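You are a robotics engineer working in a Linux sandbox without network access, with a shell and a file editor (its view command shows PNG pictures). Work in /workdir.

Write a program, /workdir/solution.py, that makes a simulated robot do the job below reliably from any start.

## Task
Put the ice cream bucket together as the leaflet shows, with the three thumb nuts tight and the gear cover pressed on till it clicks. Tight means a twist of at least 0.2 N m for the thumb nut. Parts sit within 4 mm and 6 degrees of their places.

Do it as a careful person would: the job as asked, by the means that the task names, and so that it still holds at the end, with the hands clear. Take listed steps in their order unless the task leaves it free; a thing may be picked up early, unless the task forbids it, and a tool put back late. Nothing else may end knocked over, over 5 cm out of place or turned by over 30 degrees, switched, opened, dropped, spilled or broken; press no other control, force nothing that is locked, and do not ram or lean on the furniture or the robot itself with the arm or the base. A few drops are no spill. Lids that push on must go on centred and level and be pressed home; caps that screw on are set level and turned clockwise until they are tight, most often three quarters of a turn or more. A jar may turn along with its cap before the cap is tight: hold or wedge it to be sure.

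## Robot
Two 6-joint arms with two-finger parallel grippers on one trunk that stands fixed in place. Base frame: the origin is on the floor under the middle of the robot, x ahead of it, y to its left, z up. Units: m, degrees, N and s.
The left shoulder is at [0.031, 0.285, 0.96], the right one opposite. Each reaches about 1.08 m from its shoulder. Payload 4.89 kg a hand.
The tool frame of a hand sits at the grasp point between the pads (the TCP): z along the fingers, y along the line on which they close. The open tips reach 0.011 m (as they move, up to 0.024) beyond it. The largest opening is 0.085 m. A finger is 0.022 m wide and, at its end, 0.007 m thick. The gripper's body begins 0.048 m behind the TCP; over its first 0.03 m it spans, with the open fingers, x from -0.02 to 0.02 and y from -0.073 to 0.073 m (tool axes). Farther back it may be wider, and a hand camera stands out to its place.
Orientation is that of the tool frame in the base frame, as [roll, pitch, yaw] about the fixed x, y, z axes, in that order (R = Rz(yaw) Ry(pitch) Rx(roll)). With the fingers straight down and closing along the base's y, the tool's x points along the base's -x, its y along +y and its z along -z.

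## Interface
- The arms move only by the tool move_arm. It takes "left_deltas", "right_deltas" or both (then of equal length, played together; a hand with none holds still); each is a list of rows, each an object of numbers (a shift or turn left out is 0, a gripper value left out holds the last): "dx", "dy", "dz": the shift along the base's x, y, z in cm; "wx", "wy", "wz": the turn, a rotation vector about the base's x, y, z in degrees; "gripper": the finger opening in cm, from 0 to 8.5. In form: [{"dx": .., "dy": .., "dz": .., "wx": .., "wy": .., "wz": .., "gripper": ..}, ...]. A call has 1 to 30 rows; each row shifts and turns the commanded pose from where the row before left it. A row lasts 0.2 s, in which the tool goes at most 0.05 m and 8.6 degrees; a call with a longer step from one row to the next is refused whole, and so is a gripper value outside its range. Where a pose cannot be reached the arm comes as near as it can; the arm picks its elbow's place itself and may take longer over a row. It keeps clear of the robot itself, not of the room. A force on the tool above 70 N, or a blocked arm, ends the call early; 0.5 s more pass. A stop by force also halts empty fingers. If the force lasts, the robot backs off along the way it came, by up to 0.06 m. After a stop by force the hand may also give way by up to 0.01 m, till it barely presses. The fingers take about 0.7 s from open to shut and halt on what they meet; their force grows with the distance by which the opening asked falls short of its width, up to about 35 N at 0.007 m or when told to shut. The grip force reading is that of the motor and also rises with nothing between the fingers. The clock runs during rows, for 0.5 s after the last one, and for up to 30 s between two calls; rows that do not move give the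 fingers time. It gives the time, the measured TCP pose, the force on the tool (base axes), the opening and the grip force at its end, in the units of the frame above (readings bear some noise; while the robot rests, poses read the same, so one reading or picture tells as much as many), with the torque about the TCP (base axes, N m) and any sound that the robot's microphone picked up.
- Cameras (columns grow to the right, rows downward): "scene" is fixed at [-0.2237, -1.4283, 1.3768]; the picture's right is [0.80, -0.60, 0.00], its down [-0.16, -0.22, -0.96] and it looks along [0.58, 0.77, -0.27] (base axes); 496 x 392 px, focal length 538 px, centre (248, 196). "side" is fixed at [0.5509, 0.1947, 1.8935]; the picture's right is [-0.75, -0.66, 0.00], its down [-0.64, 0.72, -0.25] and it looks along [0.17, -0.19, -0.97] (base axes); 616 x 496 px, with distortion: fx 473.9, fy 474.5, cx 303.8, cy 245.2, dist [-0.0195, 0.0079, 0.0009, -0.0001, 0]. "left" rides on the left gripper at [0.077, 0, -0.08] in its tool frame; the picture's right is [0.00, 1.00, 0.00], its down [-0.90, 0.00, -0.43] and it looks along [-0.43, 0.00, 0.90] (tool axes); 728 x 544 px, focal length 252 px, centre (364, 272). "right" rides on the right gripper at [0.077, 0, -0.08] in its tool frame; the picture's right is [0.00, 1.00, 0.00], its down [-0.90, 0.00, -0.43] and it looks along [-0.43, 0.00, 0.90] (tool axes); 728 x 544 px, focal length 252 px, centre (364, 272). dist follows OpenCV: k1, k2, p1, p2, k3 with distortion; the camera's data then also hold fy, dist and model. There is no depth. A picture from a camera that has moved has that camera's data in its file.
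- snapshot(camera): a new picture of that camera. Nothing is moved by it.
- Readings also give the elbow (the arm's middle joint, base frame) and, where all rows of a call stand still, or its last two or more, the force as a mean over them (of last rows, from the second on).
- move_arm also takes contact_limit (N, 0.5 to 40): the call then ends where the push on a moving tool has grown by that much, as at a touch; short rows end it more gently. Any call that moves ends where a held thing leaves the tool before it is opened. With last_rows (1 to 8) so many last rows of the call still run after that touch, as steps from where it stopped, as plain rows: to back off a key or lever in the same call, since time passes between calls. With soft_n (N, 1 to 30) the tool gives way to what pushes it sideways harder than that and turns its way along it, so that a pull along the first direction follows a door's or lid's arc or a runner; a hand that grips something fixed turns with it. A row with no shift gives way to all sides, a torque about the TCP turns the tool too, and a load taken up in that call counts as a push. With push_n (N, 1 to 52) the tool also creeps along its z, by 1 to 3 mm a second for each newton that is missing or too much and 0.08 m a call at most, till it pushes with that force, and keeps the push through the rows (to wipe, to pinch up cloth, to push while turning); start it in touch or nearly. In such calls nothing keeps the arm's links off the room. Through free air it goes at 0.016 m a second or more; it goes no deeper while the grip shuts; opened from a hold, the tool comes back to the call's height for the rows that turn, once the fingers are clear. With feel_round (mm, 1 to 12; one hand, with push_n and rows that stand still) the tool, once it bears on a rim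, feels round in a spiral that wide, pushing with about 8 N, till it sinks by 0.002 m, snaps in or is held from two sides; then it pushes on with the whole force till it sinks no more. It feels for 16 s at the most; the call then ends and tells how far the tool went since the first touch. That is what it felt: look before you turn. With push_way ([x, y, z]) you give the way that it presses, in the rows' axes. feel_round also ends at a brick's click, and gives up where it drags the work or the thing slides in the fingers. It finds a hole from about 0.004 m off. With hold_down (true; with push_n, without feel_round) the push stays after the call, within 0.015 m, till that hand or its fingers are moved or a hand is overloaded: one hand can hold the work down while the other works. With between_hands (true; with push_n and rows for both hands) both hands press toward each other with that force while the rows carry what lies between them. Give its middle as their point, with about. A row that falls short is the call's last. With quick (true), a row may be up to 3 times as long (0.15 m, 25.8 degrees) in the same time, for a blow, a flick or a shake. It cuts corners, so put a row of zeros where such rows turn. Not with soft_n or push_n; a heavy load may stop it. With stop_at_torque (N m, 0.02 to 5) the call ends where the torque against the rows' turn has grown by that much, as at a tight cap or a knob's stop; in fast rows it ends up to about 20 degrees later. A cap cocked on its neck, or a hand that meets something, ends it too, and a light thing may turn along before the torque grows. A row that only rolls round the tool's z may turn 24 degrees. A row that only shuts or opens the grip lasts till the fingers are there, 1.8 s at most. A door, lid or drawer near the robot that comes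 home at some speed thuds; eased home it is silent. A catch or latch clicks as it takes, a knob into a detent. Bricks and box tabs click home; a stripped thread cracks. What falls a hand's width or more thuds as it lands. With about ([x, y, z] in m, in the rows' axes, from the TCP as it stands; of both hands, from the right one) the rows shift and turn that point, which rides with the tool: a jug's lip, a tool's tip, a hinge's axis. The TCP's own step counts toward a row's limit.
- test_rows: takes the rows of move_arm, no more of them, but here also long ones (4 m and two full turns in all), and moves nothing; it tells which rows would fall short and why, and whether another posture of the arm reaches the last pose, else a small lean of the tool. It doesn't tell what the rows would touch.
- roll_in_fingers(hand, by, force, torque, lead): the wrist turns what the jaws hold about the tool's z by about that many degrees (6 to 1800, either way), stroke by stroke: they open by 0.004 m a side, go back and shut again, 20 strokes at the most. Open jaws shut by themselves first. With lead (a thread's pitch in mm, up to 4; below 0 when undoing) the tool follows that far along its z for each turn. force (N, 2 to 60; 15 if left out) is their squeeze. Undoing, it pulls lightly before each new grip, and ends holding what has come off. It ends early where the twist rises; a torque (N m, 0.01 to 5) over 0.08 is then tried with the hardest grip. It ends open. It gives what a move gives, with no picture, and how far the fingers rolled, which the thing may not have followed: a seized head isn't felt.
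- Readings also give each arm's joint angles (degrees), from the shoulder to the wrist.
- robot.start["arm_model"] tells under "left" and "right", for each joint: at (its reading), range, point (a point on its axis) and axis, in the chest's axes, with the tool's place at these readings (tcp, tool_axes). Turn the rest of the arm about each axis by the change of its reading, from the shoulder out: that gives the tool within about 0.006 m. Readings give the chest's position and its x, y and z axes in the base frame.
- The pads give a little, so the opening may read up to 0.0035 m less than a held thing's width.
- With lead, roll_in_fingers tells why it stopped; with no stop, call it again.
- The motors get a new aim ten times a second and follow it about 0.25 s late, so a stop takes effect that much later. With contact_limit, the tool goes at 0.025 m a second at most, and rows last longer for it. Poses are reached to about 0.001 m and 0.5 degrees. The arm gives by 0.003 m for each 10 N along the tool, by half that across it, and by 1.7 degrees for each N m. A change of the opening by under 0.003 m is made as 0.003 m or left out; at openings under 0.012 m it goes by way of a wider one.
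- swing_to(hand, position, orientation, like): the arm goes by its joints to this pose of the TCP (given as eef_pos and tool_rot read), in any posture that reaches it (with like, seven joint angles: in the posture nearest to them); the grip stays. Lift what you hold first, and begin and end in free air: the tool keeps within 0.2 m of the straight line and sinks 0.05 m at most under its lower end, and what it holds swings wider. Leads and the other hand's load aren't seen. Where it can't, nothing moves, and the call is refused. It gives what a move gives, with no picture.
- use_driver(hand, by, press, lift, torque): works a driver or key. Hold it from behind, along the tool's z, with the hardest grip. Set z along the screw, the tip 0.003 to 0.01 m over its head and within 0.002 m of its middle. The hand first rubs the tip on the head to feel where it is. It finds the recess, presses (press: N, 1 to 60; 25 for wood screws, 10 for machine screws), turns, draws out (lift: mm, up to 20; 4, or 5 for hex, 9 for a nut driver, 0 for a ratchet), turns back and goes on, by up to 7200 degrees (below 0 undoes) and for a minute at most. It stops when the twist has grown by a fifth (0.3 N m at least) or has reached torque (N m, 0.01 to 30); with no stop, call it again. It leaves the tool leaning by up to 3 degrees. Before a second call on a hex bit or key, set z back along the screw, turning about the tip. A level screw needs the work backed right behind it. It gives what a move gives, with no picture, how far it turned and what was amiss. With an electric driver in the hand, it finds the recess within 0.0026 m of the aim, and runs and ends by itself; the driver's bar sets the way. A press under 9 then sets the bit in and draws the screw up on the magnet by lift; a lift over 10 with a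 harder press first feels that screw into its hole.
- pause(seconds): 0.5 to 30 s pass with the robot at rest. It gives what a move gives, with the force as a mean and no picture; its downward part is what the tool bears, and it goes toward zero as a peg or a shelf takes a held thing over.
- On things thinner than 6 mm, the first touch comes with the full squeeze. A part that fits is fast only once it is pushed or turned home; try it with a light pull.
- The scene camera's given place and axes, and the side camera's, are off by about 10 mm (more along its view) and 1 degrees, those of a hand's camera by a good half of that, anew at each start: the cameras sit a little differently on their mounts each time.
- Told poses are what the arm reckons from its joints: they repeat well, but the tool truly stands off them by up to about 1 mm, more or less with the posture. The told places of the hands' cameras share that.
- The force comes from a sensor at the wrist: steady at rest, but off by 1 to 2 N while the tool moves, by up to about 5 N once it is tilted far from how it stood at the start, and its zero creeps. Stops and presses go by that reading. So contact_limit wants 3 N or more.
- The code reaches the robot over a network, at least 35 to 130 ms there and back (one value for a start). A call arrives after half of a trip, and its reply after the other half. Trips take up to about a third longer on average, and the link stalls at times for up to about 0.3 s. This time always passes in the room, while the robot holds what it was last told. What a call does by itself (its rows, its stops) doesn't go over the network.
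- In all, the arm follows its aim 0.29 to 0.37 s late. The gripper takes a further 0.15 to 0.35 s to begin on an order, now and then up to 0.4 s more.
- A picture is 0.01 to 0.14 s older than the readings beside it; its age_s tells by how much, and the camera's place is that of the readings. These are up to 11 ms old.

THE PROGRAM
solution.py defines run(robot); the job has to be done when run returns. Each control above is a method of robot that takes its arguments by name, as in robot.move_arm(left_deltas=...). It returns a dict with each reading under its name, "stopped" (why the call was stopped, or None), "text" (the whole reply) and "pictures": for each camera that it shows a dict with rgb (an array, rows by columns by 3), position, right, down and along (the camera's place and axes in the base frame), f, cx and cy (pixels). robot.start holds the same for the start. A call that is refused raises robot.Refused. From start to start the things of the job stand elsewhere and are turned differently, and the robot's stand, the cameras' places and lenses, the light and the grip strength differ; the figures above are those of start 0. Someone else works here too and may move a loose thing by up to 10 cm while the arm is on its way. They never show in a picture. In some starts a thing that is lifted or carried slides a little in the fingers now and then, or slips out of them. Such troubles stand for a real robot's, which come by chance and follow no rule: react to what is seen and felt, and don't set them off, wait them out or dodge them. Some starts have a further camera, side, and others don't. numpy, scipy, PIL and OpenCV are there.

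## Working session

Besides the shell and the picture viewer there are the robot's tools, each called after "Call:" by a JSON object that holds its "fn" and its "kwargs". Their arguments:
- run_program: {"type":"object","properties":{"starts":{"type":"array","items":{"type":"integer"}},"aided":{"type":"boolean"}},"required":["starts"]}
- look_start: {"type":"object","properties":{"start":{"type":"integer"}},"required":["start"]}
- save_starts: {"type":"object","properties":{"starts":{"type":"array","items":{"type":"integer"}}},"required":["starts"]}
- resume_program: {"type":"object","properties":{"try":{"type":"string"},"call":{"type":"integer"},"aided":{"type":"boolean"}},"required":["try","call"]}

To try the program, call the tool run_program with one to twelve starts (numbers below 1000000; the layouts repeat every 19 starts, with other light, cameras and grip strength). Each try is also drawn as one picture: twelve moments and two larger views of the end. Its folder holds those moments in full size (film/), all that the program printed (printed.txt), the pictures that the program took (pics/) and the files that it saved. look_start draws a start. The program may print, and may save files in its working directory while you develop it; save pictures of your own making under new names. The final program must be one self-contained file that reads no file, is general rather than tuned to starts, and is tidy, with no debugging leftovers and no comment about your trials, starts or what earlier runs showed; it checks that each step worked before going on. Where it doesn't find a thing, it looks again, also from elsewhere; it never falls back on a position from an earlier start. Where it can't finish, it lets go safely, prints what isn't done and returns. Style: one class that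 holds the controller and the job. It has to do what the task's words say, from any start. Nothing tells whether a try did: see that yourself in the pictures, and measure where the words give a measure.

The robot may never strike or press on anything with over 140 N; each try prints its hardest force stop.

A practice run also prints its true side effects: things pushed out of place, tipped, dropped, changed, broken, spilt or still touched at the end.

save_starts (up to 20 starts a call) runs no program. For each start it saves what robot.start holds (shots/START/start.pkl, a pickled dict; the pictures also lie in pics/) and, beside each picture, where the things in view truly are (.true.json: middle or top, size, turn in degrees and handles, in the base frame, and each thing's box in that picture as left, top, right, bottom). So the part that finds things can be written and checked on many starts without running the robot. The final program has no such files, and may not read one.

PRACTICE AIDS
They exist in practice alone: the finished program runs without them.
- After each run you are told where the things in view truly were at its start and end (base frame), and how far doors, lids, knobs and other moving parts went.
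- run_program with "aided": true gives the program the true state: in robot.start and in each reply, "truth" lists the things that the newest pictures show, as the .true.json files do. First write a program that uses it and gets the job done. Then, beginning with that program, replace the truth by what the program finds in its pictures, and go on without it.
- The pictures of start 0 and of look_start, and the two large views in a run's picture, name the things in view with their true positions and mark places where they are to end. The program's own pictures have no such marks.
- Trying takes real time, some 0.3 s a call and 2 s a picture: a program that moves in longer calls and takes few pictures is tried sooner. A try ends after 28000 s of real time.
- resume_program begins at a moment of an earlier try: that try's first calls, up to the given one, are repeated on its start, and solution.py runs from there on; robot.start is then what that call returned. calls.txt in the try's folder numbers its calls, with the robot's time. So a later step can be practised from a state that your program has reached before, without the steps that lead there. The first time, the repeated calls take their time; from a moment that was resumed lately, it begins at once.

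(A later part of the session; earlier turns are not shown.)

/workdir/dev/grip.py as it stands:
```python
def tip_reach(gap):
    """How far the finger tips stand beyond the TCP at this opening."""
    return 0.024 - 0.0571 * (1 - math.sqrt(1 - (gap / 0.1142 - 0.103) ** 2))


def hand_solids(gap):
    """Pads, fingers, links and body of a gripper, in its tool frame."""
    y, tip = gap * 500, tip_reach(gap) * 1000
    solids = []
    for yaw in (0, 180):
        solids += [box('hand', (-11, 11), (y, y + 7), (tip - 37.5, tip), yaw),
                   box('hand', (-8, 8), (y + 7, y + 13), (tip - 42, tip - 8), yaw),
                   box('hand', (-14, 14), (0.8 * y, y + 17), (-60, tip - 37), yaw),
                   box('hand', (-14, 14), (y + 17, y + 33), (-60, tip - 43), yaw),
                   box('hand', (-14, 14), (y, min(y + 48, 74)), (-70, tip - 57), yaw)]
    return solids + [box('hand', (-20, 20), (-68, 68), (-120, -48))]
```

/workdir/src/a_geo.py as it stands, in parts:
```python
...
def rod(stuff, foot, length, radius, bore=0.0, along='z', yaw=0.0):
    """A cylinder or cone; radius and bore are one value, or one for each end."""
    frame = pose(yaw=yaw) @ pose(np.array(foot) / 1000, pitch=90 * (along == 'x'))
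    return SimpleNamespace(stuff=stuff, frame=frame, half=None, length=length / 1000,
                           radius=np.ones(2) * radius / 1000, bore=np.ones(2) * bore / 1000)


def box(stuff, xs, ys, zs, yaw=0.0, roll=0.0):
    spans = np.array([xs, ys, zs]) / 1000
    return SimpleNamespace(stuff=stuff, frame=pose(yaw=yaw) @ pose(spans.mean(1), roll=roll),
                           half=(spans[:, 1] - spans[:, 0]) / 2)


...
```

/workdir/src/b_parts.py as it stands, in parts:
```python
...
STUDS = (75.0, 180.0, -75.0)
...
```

```bash
cd /workdir; cat dev/lib.py dev/probe1.py dev/e9.py
```

```text
import os,sys,glob,pickle,json,time
os.environ.setdefault('OPENBLAS_NUM_THREADS','1')
for f in sorted(glob.glob('/workdir/src/[a-e]_*.py')): exec(compile(open(f).read(),f,'exec'))
np.set_printoptions(precision=2,suppress=True,linewidth=200)
NAMES={'ice cream bucket':'bucket','cream can':'can','dasher':'dasher','can lid':'lid','gear frame':'frame','crown gear':'gear','bucket crank':'crank','gear cover':'cover','thumb nut':'nut','crank rest':'rest'}
MID={'bucket':(-0.013,0,0.0875),'can':(0,0,0.0575),'dasher':(0,0,0.0825),'lid':(0,0,0.0145),'frame':(-0.0045,0,0.023),'gear':(0,0,0.011),'cover':(0,0,0.033),'nut':(0,0,0.0085),'rest':(0,0,0.052),'crank':(0.1027,0,-0.0322)}
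def true_pose(t):
    n=NAMES[t['name']]
    T=pose(t['centre'],t['yaw'],-t['tilt'] if n=='crank' else 0)@pose(-np.array(MID[n]))
    if n!='crank' and t['foot_top_z'][0]==0.74: T[2,3]=0.74
    return SimpleNamespace(kind=n,pose=T,raw=t)
def true_things(s):
    seen={}
    for f in glob.glob(f'/workdir/shots/{s%19}/pics/*.true.json'):
        for t in json.load(open(f))['things']:
            if t['name'] in NAMES: seen[(t['name'],tuple(t['centre']))]=t
    return [true_pose(t) for k,t in sorted(seen.items())]
def tool_of(now,hand):
    r,p,y=now[hand+'_tool_rot'];return pose(now[hand+'_eef_pos'],y,p,r)
def new_lens(D,hand):
    told=inverse(tool_of(D['last'],hand))@told_camera(D['pic']);return SimpleNamespace(told=told,mount=told.copy())
def load_view(f,lenses,hand=None):
    D=pickle.load(open(f,'rb'))
    hand=min(HANDS,key=lambda h:np.linalg.norm(np.array(D['last'][h+'_eef_pos'])-D['pic']['position']))
    if hand not in lenses: lenses[hand]=new_lens(D,hand)
    v=make_view(D['pic'],hand,tool_of(D['last'],hand),D['last'][hand+'_finger_gap'],lenses[hand]);v.file=f;v.truth=D['truth'];return v
def survey_views(s,lenses): return [load_view(f,lenses) for f in sorted(glob.glob(f'/workdir/runs/011_start{s}/[lr]0?.pkl'))]
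STARTS=(20,22,23,24,25,26,27,28,29,33)
def draw(view,kind,place,others=(),size=440,pad=8):
    E=outline(view,kind,place,others);uv=in_picture(view,E,inverse(camera_of(view))@place)[1]
    if not len(E): return np.zeros((size,size,3),np.uint8)
    met=pulls(view,E,place,2).met
    lo,hi=uv.min(0),uv.max(0);m=(lo+hi)/2;half=max((hi-lo).max()/2+pad,20);k=size/2/half
    A=np.array([[k,0,size/2-k*m[0]],[0,k,size/2-k*m[1]]]);im=cv2.warpAffine(view.rgb[...,::-1].copy(),A,(size,size),flags=cv2.INTER_CUBIC)
    im=(255*(im/255.)**0.8).astype(np.uint8)
    for p,ok in zip(uv@A[:,:2].T+A[:,2],met):
        x,y=int(p[0]+.5),int(p[1]+.5)
        if 1<=x<size-1 and 1<=y<size-1: im[y-1:y+1,x-1:x+1]=(255,255,0) if ok else (255,0,255)
    return im
def tile(ims,cols,out='/workdir/pics/m.png'):
    H=max(i.shape[0] for i in ims);W=max(i.shape[1] for i in ims);rows=(len(ims)+cols-1)//cols
    M=np.zeros((rows*H,cols*W,3),np.uint8)
    for i,im in enumerate(ims): M[i//cols*H:i//cols*H+im.shape[0],i%cols*W:i%cols*W+im.shape[1]]=im
    cv2.imwrite(out,M)
def grid_of(*axes): return np.stack(np.meshgrid(*axes,indexing='ij'),-1).reshape(-1,len(axes))
def find_pads(views):
    lens=views[0].lens;E=outline(views[0],'pads',views[0].tool)
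    for span,step in ((0.018,0.0015),(0.002,0.0005)):
        shifts=grid_of(*[np.arange(-span,span+1e-6,step)]*3)
        P=np.tile(inverse(lens.mount),(len(shifts),1,1));P[:,:3,3]-=shifts@lens.mount[:3,:3]
        sc=sum(edge_support(v,E,P) for v in views[:3])/3
        lens.mount=pose(shifts[sc.argmax()])@lens.mount
    return sc.max()

import pickle
np.set_printoptions(precision=4,suppress=True,linewidth=200)
NAMES={'ice cream bucket':'bucket','cream can':'can','dasher':'dasher','can lid':'lid','gear frame':'frame','crown gear':'gear','bucket crank':'crank','gear cover':'cover','thumb nut':'nut','crank rest':'rest'}
MID={'bucket':(-0.013,0,0.0875),'can':(0,0,0.0575),'dasher':(0,0,0.0825),'lid':(0,0,0.0145),'frame':(-0.0045,0,0.023),'gear':(0,0,0.011),'cover':(0,0,0.033),'nut':(0,0,0.0085),'rest':(0,0,0.052),'crank':(0.1027,0,-0.033)}
def true_pose(t):
    n=NAMES[t['name']]
    T=pose(t['centre'],t['yaw'],-t['tilt'] if n=='crank' else 0)@pose(-np.array(MID[n]))
    if n!='crank' and t['foot_top_z'][0]==0.74: T[2,3]=0.74
    return SimpleNamespace(kind=n,pose=T,raw=t)
class P:
    def __init__(self, robot):
        self.robot, self.now = robot, dict(robot.start); self.things=[]
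    def call(self, name, **arguments):
        reply = getattr(self.robot, name)(**arguments)
        self.now.update(reply)
        ex=[l for l in reply['text'].split('\n') if l.strip() and not l.startswith(('left', 'right', 'chest', 'time'))]
        if name!='snapshot' and (len(ex)>1 or ex and 'as much as was asked' not in ex[0]): print('   >',name,' / '.join(ex).replace('the commanded pose now lies on the row\'s line, as far along as the tool got','').replace('the force on the tool changed by as much as was asked','touch')[:500])
        return reply
    def tool(self, hand):
        roll, pitch, yaw = self.now[hand + '_tool_rot']
        return pose(self.now[hand + '_eef_pos'], yaw, pitch, roll)
    def st(self,h,msg=''):
        n=self.now;print(msg,h[0],n[h+'_eef_pos'],'F',n[h+'_contact_force'],'T',n[h+'_torque'],'gap',n[h+'_finger_gap'],n[h+'_gripper_force'],'t',n['time'])
    def truth(self,show=()):
        seen={}
        for cam in ('side','scene'):
            for t in self.call('snapshot',camera=cam)['truth']:
                if t['name'] in NAMES and not any(o['name']==t['name'] and np.linalg.norm(np.array(o['centre'])-t['centre'])<0.01 for o in seen.values()): seen[len(seen)]=t
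            if len(seen)==12: break
        self.things=[true_pose(t) for t in seen.values()]
        b=self.get('bucket').pose
        for t in self.things:
            if t.kind in show: print('   TRUE',t.kind,(inverse(b)@t.pose)[:3,3]*1000 if t.kind!='bucket' else b[:3,3],'yaw',round(wrap(t.raw['yaw']-(yaw_of(b) if t.kind!='bucket' else 0)),1),'tilt',t.raw['tilt'],t.raw['foot_top_z'])
    def get(self,kind): return [t for t in self.things if t.kind==kind][0]
    def snap(self,cam,name):
        out=self.call('snapshot',camera=cam);pic=out['pictures'][cam]
        pickle.dump(dict(pic=pic,truth=out.get('truth'),last={k:v for k,v in self.now.items() if k!='pictures'}),open(name+'.pkl','wb'));cv2.imwrite(name+'.png',pic['rgb'][...,::-1])
    def follow(self, hand, path, gap=None, **options):
        for first in range(0, len(path), 30):
            rows, last = [], self.tool(hand)
            for goal in path[first:first + 30]:
                step = difference(goal, last) if not first or rows else difference(goal, path[first-1])
                last = goal
                rows.append(dict(zip(('dx', 'dy', 'dz', 'wx', 'wy', 'wz'), np.r_[100 * step[:3], np.degrees(step[3:])].tolist())))
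            if gap is not None: rows[0]['gripper'] = 100 * gap
            if self.call('move_arm', **{hand + '_deltas': rows}, **options)['stopped']: return False
        return True
    def move(self,hand,goal,gap=None,pace=0.045,**o):
        return self.follow(hand,glide(self.tool(hand),goal,pace)+[goal],gap,**o)
    def grip(self,hand,gap):
        self.call('move_arm',**{hand+'_deltas':[dict(gripper=100*gap)]})
    def room(self, hand, tool, gap, load=None, skip=None):
        skin = hand_skin(round(gap * 1000))
        if load is not None: skin = np.r_[skin, carry(load[1], SKINS[load[0]])]
        balls = posture(hand, tool).balls
        points, radii = np.r_[carry(tool, skin), balls], np.r_[np.zeros(len(skin)), np.full(len(balls), 0.055)]
        least = 0.04
        for thing in self.things:
            if thing is not skip:
                local = carry(inverse(thing.pose), points)
                low, high = BOUNDS[thing.kind]
                near = np.maximum(low - local, local - high).max(1) - radii < least
                if near.any(): least = min(least, (distance_to(SOLIDS[thing.kind], local[near]) - radii[near]).min())
        return min(least,(points[:,2]-radii).min()-TABLE+0.008)
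    def travel(self,hand,goal,gap,load=None,skip=None,open_=None):
        start=self.tool(hand);best=None
        r0,r1=self.room(hand,start,gap,load,skip),self.room(hand,goal,gap,load,skip)
        for lift in (None,0,.05,.1,.15,.2):
            for long_way in (False,True):
                a,b=(start,goal) if lift is None else [raised(p,max(start[2,3],goal[2,3])+lift-p[2,3]) for p in (start,goal)]
                path=[drawn_in(hand,p) for p in glide(start,a,0.04)+[a]+glide(a,b,0.04,long_way)+[b]+glide(b,goal,0.04)+[goal]]
                ps=[posture(hand,p) for p in [start]+path]
                if not all(p.reached for p in ps[1:]) or abs(np.diff([p.angles for p in ps],axis=0)).max()>60: continue
                sl=min(self.room(hand,p,gap,load,skip)-min(0.03,r0+0.3*np.linalg.norm(p[:3,3]-start[:3,3]),r1+0.3*np.linalg.norm(p[:3,3]-goal[:3,3])) for p in path)
                if best is None or sl>best[0]: best=(sl,path)
                break
            if best and best[0]>-0.002: break
        full=[]
        for a,b in zip([start]+best[1],best[1]): full+=glide(a,b,0.048)
        return self.follow(hand,full,open_)
    def plan(self,thing,goal,hands=HANDS,upright=False):
        part=PARTS[thing.kind];O=[]
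        for hand in hands:
            for g,tilt in grips_of(thing.kind):
                if upright and tilt: continue
                p=thing.pose@g;a=posture(hand,p)
                if not a.reached or not posture(hand,raised(p,0.05)).reached: continue
                for yaw in (ROUND if part.round else (0,)):
                    G=goal@pose(yaw=yaw);q=G@g;b=posture(hand,q)
                    if b.reached and posture(hand,raised(q,part.rise+0.045)).reached:
                        O.append((abs(tilt)+0.05*abs(a.angles[5]-b.angles[5])+0.03*abs(b.angles[5])+30*(a.stretch+b.stretch)+15*(p[2,2]+1),hand,g,G,tilt))
        O.sort(key=lambda o:o[0])
        for need in (0.01,0.004,0.001):
            for c,hand,g,G,tilt in O[:600]:
                if self.room(hand,thing.pose@g,part.opening,skip=thing)>need and self.room(hand,G@g,min(.085,part.width+0.014),skip=thing)>need:
                    print('PLAN',thing.kind,hand,'tilt',tilt,'need',need);return hand,g,G
        raise Exception('no plan')
    def pick(self,thing,hand,g,tag):
        part=PARTS[thing.kind];p=thing.pose@g
        self.travel(hand,drawn_in(hand,raised(p,0.07)),part.opening,open_=part.opening);self.snap(hand,tag+'_a')
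        self.move(hand,raised(p,0.03));self.move(hand,p,pace=0.01,contact_limit=6);self.grip(hand,0);self.st(hand,'gripped')
        held=inverse(self.tool(hand))@thing.pose
        held=pose((0,-carry(held,g[:3,3])[1],0))@held
        self.move(hand,raised(self.tool(hand),0.05),pace=0.02);self.st(hand,'lifted');self.snap(hand,tag+'_b')
        return held
    def over(self,thing,hand,held,G,tag):
        part=PARTS[thing.kind];q=G@inverse(held)
        self.travel(hand,raised(q,part.rise+0.045),part.width,(thing.kind,held),thing)
        self.move(hand,raised(q,part.rise+0.006),pace=0.02);self.move(hand,raised(q,part.rise+0.003));self.snap(hand,tag+'_c');self.truth([thing.kind])
        return q
    def depth(self,hand,q):
        print('   off',(self.tool(hand)[:3,3]-q[:3,3])*1000,end=' ');self.st(hand)
    def leave(self,thing,hand,tag):
        part=PARTS[thing.kind]
        self.grip(hand,min(.085,part.width+0.014));self.move(hand,raised(self.tool(hand),0.03),pace=0.015);self.move(hand,drawn_in(hand,raised(self.tool(hand),0.05)));self.snap(hand,tag+'_d');self.truth()
    def park(self,hand):
        self.travel(hand,pose(np.array([0.45,0.5,1.08])*mirror(hand))@DOWN,0.085)
    def simple(self,kind):
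        thing=self.get(kind);part=PARTS[kind]
        hand,g,G=self.plan(thing,raised(self.get('bucket').pose,part.seat))
        self.park([h for h in HANDS if h!=hand][0])
        held=self.pick(thing,hand,g,kind)
        if self.now[hand+'_finger_gap']<0.002:
            self.truth();return self.simple(kind)
        q=self.over(thing,hand,held,G,kind)
        self.move(hand,raised(q,-0.004),pace=0.005,contact_limit=5);self.depth(hand,q)
        return thing,hand,q
SURVEY=[(0.60,0.35,1.12,0,0),(0.84,0.42,1.10,0,20),(0.85,0.12,1.10,-15,20),(0.72,0.02,1.05,-20,0),(0.76,0.18,1.03,80,0),(0.76,0.40,1.03,-90,10),(0.80,0.25,1.05,-150,0)]
def plan2(s,thing):
    part=PARTS[thing.kind];O=[]
    for hand in HANDS:
        for g,tilt in grips_of(thing.kind):
            p=thing.pose@g;a=posture(hand,p)
            if a.reached and posture(hand,raised(p,0.05)).reached: O.append((abs(tilt)+30*a.stretch+0.03*abs(a.angles[5]),hand,g,tilt))
    O.sort(key=lambda o:o[0])
    for need in (0.01,0.004):
        for c,hand,g,tilt in O:
            if s.room(hand,thing.pose@g,part.opening,skip=thing)>need: print('PLAN',thing.kind,thing.pose[:2,3],hand,'tilt',tilt,need,len(O));return hand,g
    print('NO PLAN',thing.kind,len(O));return None,None
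def run(robot):
    s=P(robot);s.st=lambda *a:None
    s.park('right')
    for hand in HANDS:
        m=mirror(hand)
        for i,(x,y,z,yaw,tilt) in enumerate(SURVEY):
            s.travel(hand,pose(np.array([x,y,z])*m,yaw*m[1],180-tilt),0.085);s.snap(hand,f'{hand[0]}{i:02d}')
        s.park(hand)
    s.truth()
    for kind in ('can','dasher','lid','crank','cover','frame','gear','nut'):
      try:
        thing=s.get(kind);part=PARTS[kind];hand,g=plan2(s,thing)
        if hand is None: continue
        if kind=='frame': s.park('right')
        start=thing.pose.copy()
        held=s.pick(thing,hand,g,kind);g0=s.now[hand+'_finger_gap'];a=s.tool(hand)
        b=drawn_in(hand,pose((-0.08,0.1*-mirror(hand)[1],0))@raised(a,0.15))
        s.travel(hand,b,part.width,(kind,held),thing);s.snap(hand,kind+'_c');s.travel(hand,a,part.width,(kind,held),thing)
        g1=s.now[hand+'_finger_gap']
        s.move(hand,raised(a,-0.053),pace=0.005,contact_limit=5);dz=s.tool(hand)[2,3]-a[2,3]+0.05
        s.leave(thing,hand,kind)
        t=min([t for t in s.things if t.kind==kind],key=lambda t:np.linalg.norm(t.pose[:3,3]-start[:3,3]))
        print('RES',kind,g0,g1,'dz',round(dz*1000,1),'moved',np.round((t.pose[:3,3]-start[:3,3])*1000),t.raw['tilt'])
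      except Exception as e: print('EXC',kind,repr(e));s.truth()
```

```bash
cd /workdir; cat dev/ba.py dev/shapes0.py dev/mont.py dev/crop.py; ls runs; ls runs/011_start20 | head -100 | tr '\n' ' '; nproc; free -m
```

```text
exec(open('dev/overlay.py').read());exec(open('dev/grip.py').read())
import os
F=251.7;CC=np.array([363.5,271.5])
MIX=np.array([[0.35,0.35,0.35],[1,-1,0],[0.3,0.3,-0.6]],np.float32)
MOUNT=np.eye(4);MOUNT[:3,:3]=CAMR;MOUNT[:3,3]=TM
def mkview(f,key,h):
    D=pickle.load(open(f,'rb'));rgb,Rt,pt=load(f,h,'cam');T=np.eye(4);T[:3,:3]=Rt;T[:3,3]=pt
    im=cv2.GaussianBlur(rgb.astype(np.float32)@MIX.T,(0,0),0.6)
    return SimpleNamespace(f=f,key=key,h=h,rgb=rgb,tool=T,tcp=np.array(D['last'][h+'_eef_pos']),gap=D['last'][h+'_finger_gap'],gx=cv2.Sobel(im,-1,1,0,scale=1/8).astype(np.float16),gy=cv2.Sobel(im,-1,0,1,scale=1/8).astype(np.float16),g=None,d=np.zeros(6))
def pr(C,P):
    q=(P-C[:3,3])@C[:3,:3];return q[:,:2]/np.maximum(q[:,2:],1e-3)*F+CC
def match(gx,gy,uv,n,w):
    s=np.arange(-w-1,w+1.01,0.5);P=(uv[:,None]+s[:,None]*n[:,None]).astype(np.float32)
    a=cv2.remap(gx,P[...,0],P[...,1],cv2.INTER_CUBIC);b=cv2.remap(gy,P[...,0],P[...,1],cv2.INTER_CUBIC)
    gn=((a*n[:,0,None,None]+b*n[:,1,None,None])**2).sum(2);gt=((a*n[:,1,None,None]-b*n[:,0,None,None])**2).sum(2)
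    r=np.sqrt(gn);m=r[:,1:-1]
    sc=np.where((m>=r[:,:-2])&(m>r[:,2:])&(gn>2*gt)[:,1:-1],m/(m+12)*np.exp(-0.5*(s[1:-1]/(0.7*w))**2),0)
    k=sc.argmax(1)+1;i=np.arange(len(uv));y0,y1,y2=r[i,k-1],r[i,k],r[i,k+1]
    off=s[k]+0.25*(y0-y2)/np.minimum(y0-2*y1+y2,-1e-6)
    return off,np.where(sc.max(1)>0,y1,0)
SP={'bucket':0.004,'can':0.003,'lid':0.003,'frame':0.003,'rest':0.004,'dasher':0.003,'pads':0.002}
def pads(p,gap):
    g=lambda k,v:p.setdefault(k,float(v))
    y=gap*500+g('p.y',0);tip=tip_reach(gap)*1000+g('p.tip',0)
    return [box('hand',(-11,11),(y,y+g('p.t',7)),(tip-g('p.l',37.5),tip),a) for a in (0,180)]
def BA(views,mounts,things,p,free,ws,freecam=False):
    for w in ws:
        S=build(p);pads(p,0.08)
        idx={};n=0
        def alloc(k,m):
            nonlocal n
            if k not in idx: idx[k]=np.arange(n,n+m);n+=m
            return idx[k]
        for k in free: alloc(k,1)
        pert={}
        for k in free:
            q=dict(p);q[k]+=1e-3;pert[k]=(build(q),q)
        blocks=[];stat={}
        for vi,v in enumerate(views):
            gx,gy=v.gx.astype(np.float32),v.gy.astype(np.float32)
            tool=nudged(v.tool,v.d);C=tool@mounts[v.key,v.h];eye=C[:3,3];hs=hand_solids(v.gap)
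            th=things[v.key]
            for oi,(name,T) in enumerate(th+[('pads',tool)]):
                if name!='pads':
                    q=(T[:3,3]-eye)@C[:3,:3]
                    if q[2]<0.03 or np.linalg.norm(q)>0.5: continue
                sol=S[name] if name!='pads' else pads(p,v.gap);sp=SP.get(name,0.002)
                E,e=all_edges(sol,T,eye,sp);W=carry(T,E[:,0]);uv=pr(C,W)
                ok=(uv>6).all(1)&(uv<[722,538]).all(1)
                if name=='pads': ok&=(E[:,0,0]>0.0105)&(E[:,0,2]>tip_reach(v.gap)-0.033)&(abs(E[:,0,1])>v.gap/2+0.002)&((E[:,0,2]>tip_reach(v.gap)-0.006))
                ii=np.nonzero(ok)[0]
                if len(ii)<4: continue
                ii=ii[visible(sol,E[ii],e)]
                if name!='pads':
                    for oj,(nm,T2) in enumerate(th+[('hand',tool)]):
                        if oj!=oi and len(ii):
                            I=inverse(T2);e2=carry(I,eye);ii=ii[first_hit(S[nm] if nm!='hand' else hs,e2,carry(I,W[ii])-e2)[0]>0.995]
                if len(ii)<4: continue
                uv=uv[ii];t=pr(C,carry(T,E[ii,0]+1e-4*E[ii,1]))-uv;nn=unit(t)[:,::-1]*[1,-1]
                off,st=match(gx,gy,uv,nn,w)
                wt=(st>2.5)*st/(st+10)/(1+(off/(0.35*w))**2)**2
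                def res(C_,P_): return ((pr(C_,P_)-uv)*nn).sum(1)
                cols=[];J=[]
                I6=np.eye(6)*1e-6
                cols+=list(alloc(('m',v.key,v.h),6));J+=[res(tool@nudged(mounts[v.key,v.h],d),W[ii])*1e3 for d in I6]
                if name!='pads':
                    cols+=list(alloc(('o',v.key,oi),6));J+=[res(C,carry(nudged(T,d),E[ii,0]))*1e3 for d in I6]
                    cols+=list(alloc(('v',vi),6));J+=[res(nudged(tool,d)@mounts[v.key,v.h],W[ii])*1e3 for d in I6]
                pre={'bucket':'b','can':'c','lid':'l','frame':'f','nut':'n','gear':'g','cover':'v','dasher':'d','crank':'k','rest':'r','pads':'p'}[name]
                for k in free:
                    if k[0]==pre:
                        E2,_=all_edges(pert[k][0][name] if name!='pads' else pads(pert[k][1],v.gap),T,eye,sp)
                        if E2.shape==E.shape: cols+=list(idx[k]);J.append(res(C,carry(T,E2[ii,0]))*1e3)
                J=np.array(J).T;blocks.append((np.array(cols),(J*wt[:,None]).T@J,(J*wt[:,None]).T@off))
                stat.setdefault(name,[]).extend(abs(off[st>5]))
        A=np.zeros((n,n));b=np.zeros(n)
        for c,a_,b_ in blocks: A[np.ix_(c,c)]+=a_;b[c]+=b_
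        for k,c in idx.items():
            if isinstance(k,str): A[c,c]+=5
            elif k[0]=='o':
                nm=things[k[1]][k[2]][0];pw=np.array([1,1,1e8,1e8,1e8,1e-3 if nm in('bucket','frame','dasher','crank','rest') else 1e8])
                if nm=='crank': pw=np.array([1,1,1,.01,.01,.01])
                A[c,c]+=pw
            elif k[0]=='v':
                pw=np.array([20,20,20,5,5,5.])*(1 if freecam else 1e6);A[c,c]+=pw;b[c]-=pw*views[k[1]].d*1e3
            else: A[c,c]+=1 if k[0]=='m' and len(k)==3 and not isinstance(k,str) else 5
        x=np.linalg.solve(A,b)
        for k,c in idx.items():
            if isinstance(k,str): p[k]+=x[c[0]]
            elif k[0]=='m': mounts[k[1],k[2]]=nudged(mounts[k[1],k[2]],x[c]/1e3)
            elif k[0]=='o': things[k[1]][k[2]]=(things[k[1]][k[2]][0],nudged(things[k[1]][k[2]][1],x[c]/1e3))
            else: views[k[1]].d=views[k[1]].d+x[c]/1e3
        print(w,{k:round(float(np.median(v)),2) for k,v in stat.items()},flush=True)
def allviews():
    V=[]
    for s in (0,3,8):
        for f in sorted(glob.glob(f'runs/004_start{s}/*.pkl')): V.append(mkview(f,s,'left' if f[-7]=='l' else 'right'))
    for f in sorted(glob.glob('runs/003_start0/*.pkl')):
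        if 'leaf' not in f: V.append(mkview(f,0,'left' if any(k in f for k in('frame','gear','nut','bucket')) else 'right'))
    return V
def showp(p):
    last=''
    for k,v in p.items():
        if k[0]!=last: print();last=k[0]
        print(f'{k}={v:.1f}',end=' ')
    print()
if __name__=='__main__' and sys.argv[0].endswith('ba.py'):
    V=allviews();p={};build(p);pads(p,0.08)
    mounts={k:nudged(MOUNT,np.r_[CAL[k]['cam',6][3:]/1000,np.radians(CAL[k]['cam',6][:3])]) for k in CAL}
    things={s:true_things(s) for s in (0,3,8)}
    p.update({'d.pR':43,'d.ph':4.5,'d.R':42.5,'d.z3':100,'d.z2':86,'d.s0':35,'r.t':15,'l.bore':5.5})
    BA(V,mounts,things,p,[],[4,3])
    free=[k for k in p if k not in('b.i0',)]
    BA(V,mounts,things,p,free,[3,3,2.5,2,2,1.5],True);BA(V,mounts,things,p,free,[1.5,1.5],True)
    showp(p);pickle.dump((p,mounts,things,[v.d for v in V]),open('dev/ba.pkl','wb'))
    for k,m in mounts.items(): d=difference(m,MOUNT);print(k,d[:3]*1e3,np.degrees(d[3:]),CAL[k]['cam',6])
STUDS = (75.0, 180.0, -75.0)
def build(p):
    g = lambda k, v: p.setdefault(k, float(v))
    S = {}
    H=g('b.H',140); r0=g('b.r0',88); r1=g('b.r1',100); i0=g('b.i0',78); i1=g('b.i1',90); fl=g('b.floor',12)
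    R=g('b.stud_r',114)
    wall=lambda z: r0+(r1-r0)*z/H+g('b.hoop',0.7)
    S['bucket'] = [rod('wood',(0,0,0),H,np.array([r0,r1]),np.array([i0,i1])), rod('wood',(0,0,0),fl,i0+(i1-i0)*fl/H),
        rod('iron',(0,0,fl),g('b.seat_z',26)-fl,g('b.seat_o',55),g('b.seat_i',51))]
    for a,b in ((g('b.h0',22),g('b.h1',36)),(g('b.h2',96),g('b.h3',110))):
        S['bucket'].append(rod('iron',(0,0,a),b-a,np.array([wall(a),wall(b)]),np.array([wall(a),wall(b)])-1))
    for a in STUDS:
        w=g('b.lug_w',13)
        S['bucket'] += [box('iron',(g('b.lug0',99),g('b.lug1',126)),(-w,w),(g('b.lugz0',141),g('b.lugz',146)),a),
                        rod('steel',(R,0,p['b.lugz']),g('b.top',175)-p['b.lugz'],g('b.stud',2.8),yaw=a)]
    S['can'] = [rod('shiny',(0,0,0),g('c.H',115),g('c.r',48.5),g('c.i',46)), rod('steel',(0,0,0),g('c.floor',3),p['c.i'])]
    S['lid'] = [rod('steel',(0,0,0),g('l.h',13),g('l.r',53),g('l.bore',6)), rod('steel',(0,0,p['l.h']),g('l.H',29)-p['l.h'],g('l.hub',14),p['l.bore'])]
    t=g('f.t',10); te=g('f.te',10); w=g('f.w',9.5); th=g('f.th',10)
    S['frame'] = [rod('red',(0,0,0),th,g('f.hub',37),g('f.bore',6)), rod('red',(0,0,th),g('f.ringz',17)-th,g('f.ring_o',32),g('f.ring_i',28)),
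        box('red',(35,g('f.end',117)),(-g('f.w2',10.5),p['f.w2']),(0,t))]
    for a in STUDS:
        S['frame'] += [box('red',(35,106),(-w,w),(0,t),a), rod('red',(g('f.R',114),0,0),te,g('f.eye',12),g('f.hole',4),yaw=a)]
    for x0,x1 in ((g('f.k0',44),g('f.k1',52)),(g('f.k2',109),p['f.end'])):
        kw=g('f.kw',11); ks=g('f.ks',5.5); kz=g('f.kz',31); kt=g('f.kt',45.5)
        S['frame'] += [box('red',(x0,x1),(-kw,kw),(t,kz)), box('red',(x0,x1),(ks,kw),(kz,kt)), box('red',(x0,x1),(-kw,-ks),(kz,kt))]
    S['nut'] = [rod('brass',(0,0,0),g('n.H',17),g('n.r',12.8),g('n.bore',3))]
    S['gear'] = [rod('brass',(0,0,0),g('g.h',7),g('g.r',26),g('g.bore',5.5)), rod('brass',(0,0,p['g.h']),g('g.H',22)-p['g.h'],g('g.hub',10.5),p['g.bore'])]
    S['cover'] = [rod('red',(0,0,0),g('v.h',48),g('v.r',36)), rod('red',(0,0,p['v.h']),g('v.H',66)-p['v.h'],g('v.knob',8.5))]
    S['dasher'] = [rod('shiny',(0,0,0),g('d.H',165),g('d.r',4.5)),
        box('steel',(-g('d.R',44),p['d.R']),(-g('d.t',2.5),p['d.t']),(0,g('d.z1',9))), box('steel',(-p['d.R'],p['d.R']),(-p['d.t'],p['d.t']),(g('d.z2',88),g('d.z3',98)))]
    for sg in (1,-1):
        S['dasher'].append(box('wood',sorted((sg*g('d.s0',37),sg*p['d.R'])),(-g('d.st',2),p['d.st']),(p['d.z1'],p['d.z2'])))
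    for k,z in enumerate((20,45,70)):
        z=g('d.p%d'%k,z); S['dasher'].append(box('steel',(-g('d.pR',40),p['d.pR']),(-g('d.pt',1.5),p['d.pt']),(z-g('d.ph',4),z+p['d.ph']),90,0))
    x=lambda k,v:g('k.'+k,v)
    S['crank'] = [rod('steel',(x('p1',29),0,0),x('a0',135)-p['k.p1'],x('r',4),along='x'), rod('brass',(x('p0',18),0,0),p['k.p1']-p['k.p0'],x('pr',13.5),along='x'),
        rod('steel',(x('c0',104),0,0),x('cw',3.5),x('cr',7.5),along='x'), rod('steel',(x('c1',118.5),0,0),p['k.cw'],p['k.cr'],along='x'),
        box('shiny',(p['k.a0'],x('a1',140)),(-x('aw',7),p['k.aw']),(x('az0',-77),x('az1',7))),
        rod('brown',(p['k.a1'],0,x('hz',-69.5)),x('h1',160)-p['k.a1'],np.array([x('hr0',7.5),x('hr1',11)]),along='x'),
        rod('brown',(p['k.h1'],0,p['k.hz']),x('h2',186)-p['k.h1'],p['k.hr1'],along='x'),
        rod('brown',(p['k.h2'],0,p['k.hz']),x('h3',195)-p['k.h2'],np.array([p['k.hr1'],x('hr2',7)]),along='x')]
    S['rest'] = [box('wood',(-g('r.a',51),p['r.a']),(-g('r.b',40),p['r.b']),(0,g('r.t',12)))]
    for x0,x1 in ((g('r.k0',-32),g('r.k1',-24)),(g('r.k2',33),g('r.k3',41))):
        kw=g('r.kw',11); ks=g('r.ks',5.5); kz=g('r.kz',90); kt=g('r.kt',104)
        S['rest'] += [box('wood',(x0,x1),(-kw,kw),(p['r.t'],kz)), box('wood',(x0,x1),(ks,kw),(kz,kt)), box('wood',(x0,x1),(-kw,-ks),(kz,kt))]
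    return S
import sys, cv2, numpy as np
# usage: mont.py out cols scale crop(x0,y0,x1,y1|-) files...
out, cols, sc, crop = sys.argv[1], int(sys.argv[2]), float(sys.argv[3]), sys.argv[4]
ims=[]
for f in sys.argv[5:]:
    im=cv2.imread(f)
    if im is None: print('missing',f); continue
    if crop!='-':
        x0,y0,x1,y1=map(int,crop.split(',')); im=im[y0:y1,x0:x1]
    im=cv2.resize(im,None,fx=sc,fy=sc,interpolation=cv2.INTER_CUBIC if sc>1 else cv2.INTER_AREA)
    cv2.putText(im,'/'.join(f.split('/')[-2:])[-34:-4],(4,14),0,0.45,(0,255,255),1)
    ims.append(im)
H=max(i.shape[0] for i in ims);W=max(i.shape[1] for i in ims)
rows=(len(ims)+cols-1)//cols
M=np.zeros((rows*H,cols*W,3),np.uint8)
for i,im in enumerate(ims): M[i//cols*H:i//cols*H+im.shape[0],i%cols*W:i%cols*W+im.shape[1]]=im
cv2.imwrite(out,M)
import sys,cv2,numpy as np
out,cols,size=sys.argv[1],int(sys.argv[2]),int(sys.argv[3]);ims=[]
for a in sys.argv[4:]:
    f,x,y,h=a.split(':');x,y,h=int(x),int(y),int(h);k=size/2/h
    im=cv2.warpAffine(cv2.imread(f),np.array([[k,0,size/2-k*x],[0,k,size/2-k*y]]),(size,size),flags=cv2.INTER_CUBIC)
    ims.append((255*(im/255.)**0.75).astype(np.uint8))
while len(ims)%cols: ims.append(ims[0]*0)
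cv2.imwrite(out,np.vstack([np.hstack(ims[i:i+cols]) for i in range(0,len(ims),cols)]))
002_start0
003_start0
004_start0
004_start3
004_start8
005_start0
006_start12
007_start12
008_start12
009_start12
010_start12
011_start20
011_start22
011_start23
011_start24
011_start25
011_start26
011_start27
011_start28
011_start29
011_start33
calls.txt can_a.pkl can_a.png can_b.pkl can_b.png can_c.pkl can_c.png can_d.pkl can_d.png cover_a.pkl cover_a.png cover_b.pkl cover_b.png cover_c.pkl cover_c.png cover_d.pkl cover_d.png crank_a.pkl crank_a.png crank_b.pkl crank_b.png crank_c.pkl crank_c.png crank_d.pkl crank_d.png dasher_a.pkl dasher_a.png dasher_b.pkl dasher_b.png dasher_c.pkl dasher_c.png dasher_d.pkl dasher_d.png film film.png frame_a.pkl frame_a.png frame_b.pkl frame_b.png frame_c.pkl frame_c.png frame_d.pkl frame_d.png gear_a.pkl gear_a.png gear_b.pkl gear_b.png gear_c.pkl gear_c.png gear_d.pkl gear_d.png l00.pkl l00.png l01.pkl l01.png l02.pkl l02.png l03.pkl l03.png l04.pkl l04.png l05.pkl l05.png l06.pkl l06.png lid_a.pkl lid_a.png lid_b.pkl lid_b.png lid_c.pkl lid_c.png lid_d.pkl lid_d.png nut_a.pkl nut_a.png nut_b.pkl nut_b.png nut_c.pkl nut_c.png nut_d.pkl nut_d.png pics printed.txt r00.pkl r00.png r01.pkl r01.png r02.pkl r02.png r03.pkl r03.png r04.pkl r04.png r05.pkl r05.png r06.pkl r06.png solution.py 2
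               total        used        free      shared  buff/cache   available
Mem:            3984         322        3339          13         550        3661
Swap:              0           0           0
```

```bash
cd /workdir; python dev/mont.py pics/m.png 4 0.6 - runs/011_start20/l0[0-6].png runs/011_start20/r0[0-4].png
```

```text
(no output)
```

View /workdir/pics/m.png

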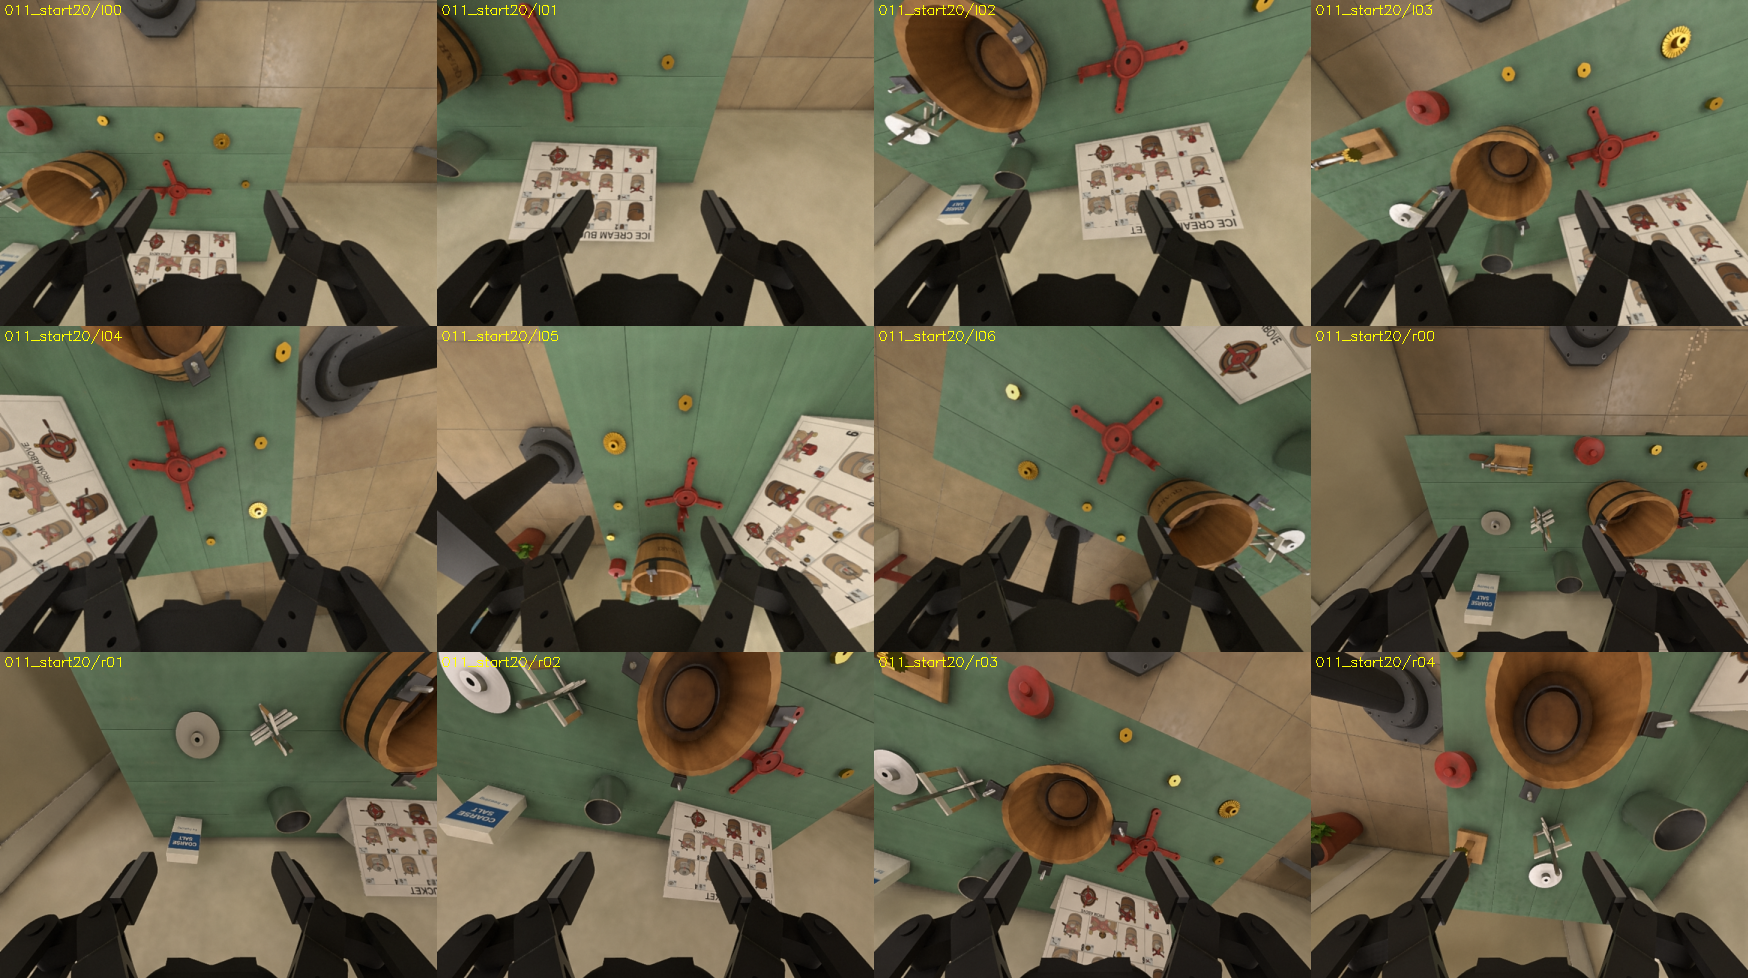

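```bash
cd /workdir; cat > dev/shapes1.py <<'EOF'
def build(p):
    g = lambda k, v: p.setdefault(k, float(v))
    S = {}
    H=g('b.H',140); r0=g('b.r0',87.7); r1=g('b.r1',99.7); i0=g('b.i0',76.5); i1=g('b.i1',88.5); fl=15.5
    R=g('b.stud_r',113)
    wall=lambda z: r0+(r1-r0)*z/H+g('b.hoop',0.5)
    S['bucket'] = [rod('wood',(0,0,0),H,(r0,r1),(i0,i1)), rod('wood',(0,0,0),fl,80),
        rod('seat',(0,0,fl),g('b.seat_z',26)-fl,79,g('b.seat_i',51))]
    for a,b in ((g('b.h0',17),g('b.h1',30.5)),(g('b.h2',98.8),g('b.h3',112.3))):
        S['bucket'].append(rod('iron',(0,0,a),b-a,np.array([wall(a),wall(b)]),np.array([wall(a),wall(b)])-1))
    for a in STUDS:
        w=g('b.lug_w',13)
        S['bucket'] += [box('iron',(g('b.lug0',99),g('b.lug1',125)),(-w,w),(g('b.lugz0',146),g('b.lugz',152)),a),
                        rod('steel',(R,0,p['b.lugz']),g('b.top',175)-p['b.lugz'],g('b.stud',2.7),yaw=a)]
    S['can'] = [rod('shiny',(0,0,0),g('c.H',114.7),g('c.r',48),g('c.i',45.2)), rod('steel',(0,0,0),g('c.floor',3),p['c.i'])]
    S['lid'] = [rod('steel',(0,0,0),g('l.h',12.7),g('l.r',52.3),g('l.bore',5.6)), rod('steel',(0,0,p['l.h']),g('l.H',28.7)-p['l.h'],g('l.hub',14.9),p['l.bore'])]
    t=g('f.t',10); te=g('f.te',11.4); w=g('f.w',9.7); th=g('f.th',11.2)
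    S['frame'] = [rod('red',(0,0,0),th,g('f.hub',37),g('f.bore',5.9)), rod('red',(0,0,th),g('f.ringz',17.5)-th,g('f.ring_o',31.5),g('f.ring_i',27.4)),
        box('red',(35,g('f.end',113.7)),(-g('f.w2',10.6),p['f.w2']),(0,t))]
    for a in STUDS:
        S['frame'] += [box('red',(35,106),(-w,w),(0,t),a), rod('red',(g('f.R',113),0,0),te,g('f.eye',12),g('f.hole',3.7),yaw=a)]
    for x0,x1 in ((g('f.k0',42.2),g('f.k1',49.8)),(g('f.k2',106.2),p['f.end'])):
        kw=g('f.kw',11); ks=g('f.ks',5.4); kz=g('f.kz',31.2); kt=g('f.kt',44.5)
        S['frame'] += [box('red',(x0,x1),(-kw,kw),(t,kz)), box('red',(x0,x1),(ks,kw),(kz,kt)), box('red',(x0,x1),(-kw,-ks),(kz,kt))]
    S['nut'] = [rod('brass',(0,0,g('n.z',4)),g('n.H',17)-p['n.z'],g('n.r',13.4),g('n.bore',3.3)),rod('brass',(0,0,0),p['n.z'],g('n.boss',8),p['n.bore'])]
    S['gear'] = [rod('brass',(0,0,0),g('g.h',6.9),g('g.r',26),g('g.bore',5.1)), rod('brass',(0,0,p['g.h']),g('g.H',21.6)-p['g.h'],g('g.hub',10.4),p['g.bore'])]
    S['cover'] = [rod('red',(0,0,0),g('v.h',44.6),g('v.r',35.7)), rod('red',(0,0,p['v.h']),g('v.H',63.6)-p['v.h'],g('v.knob',8.9))]
    S['dasher'] = [rod('shiny',(0,0,0),g('d.H',161),g('d.r',4.9)),rod('shiny',(0,0,p['d.H']),g('d.top',165)-p['d.H'],(p['d.r'],g('d.tip',3.2))),
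        box('steel',(-g('d.R',43.6),p['d.R']),(-g('d.t',2),p['d.t']),(g('d.z0',0.1),g('d.z1',11.7))), box('steel',(-p['d.R'],p['d.R']),(-p['d.t'],p['d.t']),(g('d.z2',87.8),g('d.z3',99.6)))]
    for a in (0,180):
        S['dasher'].append(box('wood',(g('d.s0',34),p['d.R']),(-g('d.st',1.5),p['d.st']),(p['d.z1'],p['d.z2']),a))
    for k,z in enumerate((24,46,68)):
        z=g('d.p%d'%k,z); S['dasher'].append(box('steel',(-g('d.pt',2),p['d.pt']),(-g('d.pR',43.6),p['d.pR']),(z-g('d.ph',4.7),z+p['d.ph'])))
    x=lambda k,v:g('k.'+k,v)
    S['crank'] = [rod('brass',(x('p0',14.1),0,0),x('p1',25.2)-p['k.p0'],x('pr',13.5),along='x'),rod('steel',(p['k.p1'],0,0),x('a0',130.8)-p['k.p1'],x('r',3.9),along='x'), 
        rod('steel',(x('c0',100.5),0,0),x('cw',4),x('cr',7.3),along='x'), rod('steel',(x('c1',115.5),0,0),p['k.cw'],p['k.cr'],along='x'),
        box('shiny',(p['k.a0'],x('a1',135.8)),(-x('aw',6.2),p['k.aw']),(x('az0',-76.9),x('az1',6.9))),
        rod('brown',(p['k.a1'],0,x('hz',-69.5)),x('h1',156)-p['k.a1'],np.array([x('hr0',6.8),x('hr1',9.7)]),along='x'),
        rod('brown',(p['k.h1'],0,p['k.hz']),x('h2',183.8)-p['k.h1'],p['k.hr1'],along='x'),
        rod('brown',(p['k.h2'],0,p['k.hz']),x('h3',191)-p['k.h2'],np.array([p['k.hr1'],x('hr2',6.6)]),along='x')]
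    S['rest'] = [box('wood',(-g('r.a',51),p['r.a']),(-g('r.b',40),p['r.b']),(0,g('r.t',14.5)))]
    for x0,x1 in ((g('r.k0',-29.1),g('r.k1',-21.5)),(g('r.k2',34.9),g('r.k3',42.5))):
        kw=g('r.kw',11); ks=g('r.ks',5.4); kz=g('r.kz',90.1); kt=g('r.kt',103.4)
        S['rest'] += [box('wood',(x0,x1),(-kw,kw),(p['r.t'],kz)), box('wood',(x0,x1),(ks,kw),(kz,kt)), box('wood',(x0,x1),(-kw,-ks),(kz,kt))]
    S['pads']=[box('hand',(-g('p.x',11),p['p.x']),(g('p.y0',42.5),g('p.y1',49)),(g('p.z0',-28.8),g('p.z1',8)),yaw) for yaw in (0,180)]
    return S
EOF
python dev/crop.py pics/m.png 3 580 runs/011_start20/l01.png:240:350:45 runs/011_start22/l00.png:240:350:45 runs/011_start23/r01.png:480:350:45 runs/011_start24/l01.png:240:350:45 runs/011_start25/r04.png:240:350:45 runs/011_start26/r01.png:480:350:45
```

```text
(no output)
```

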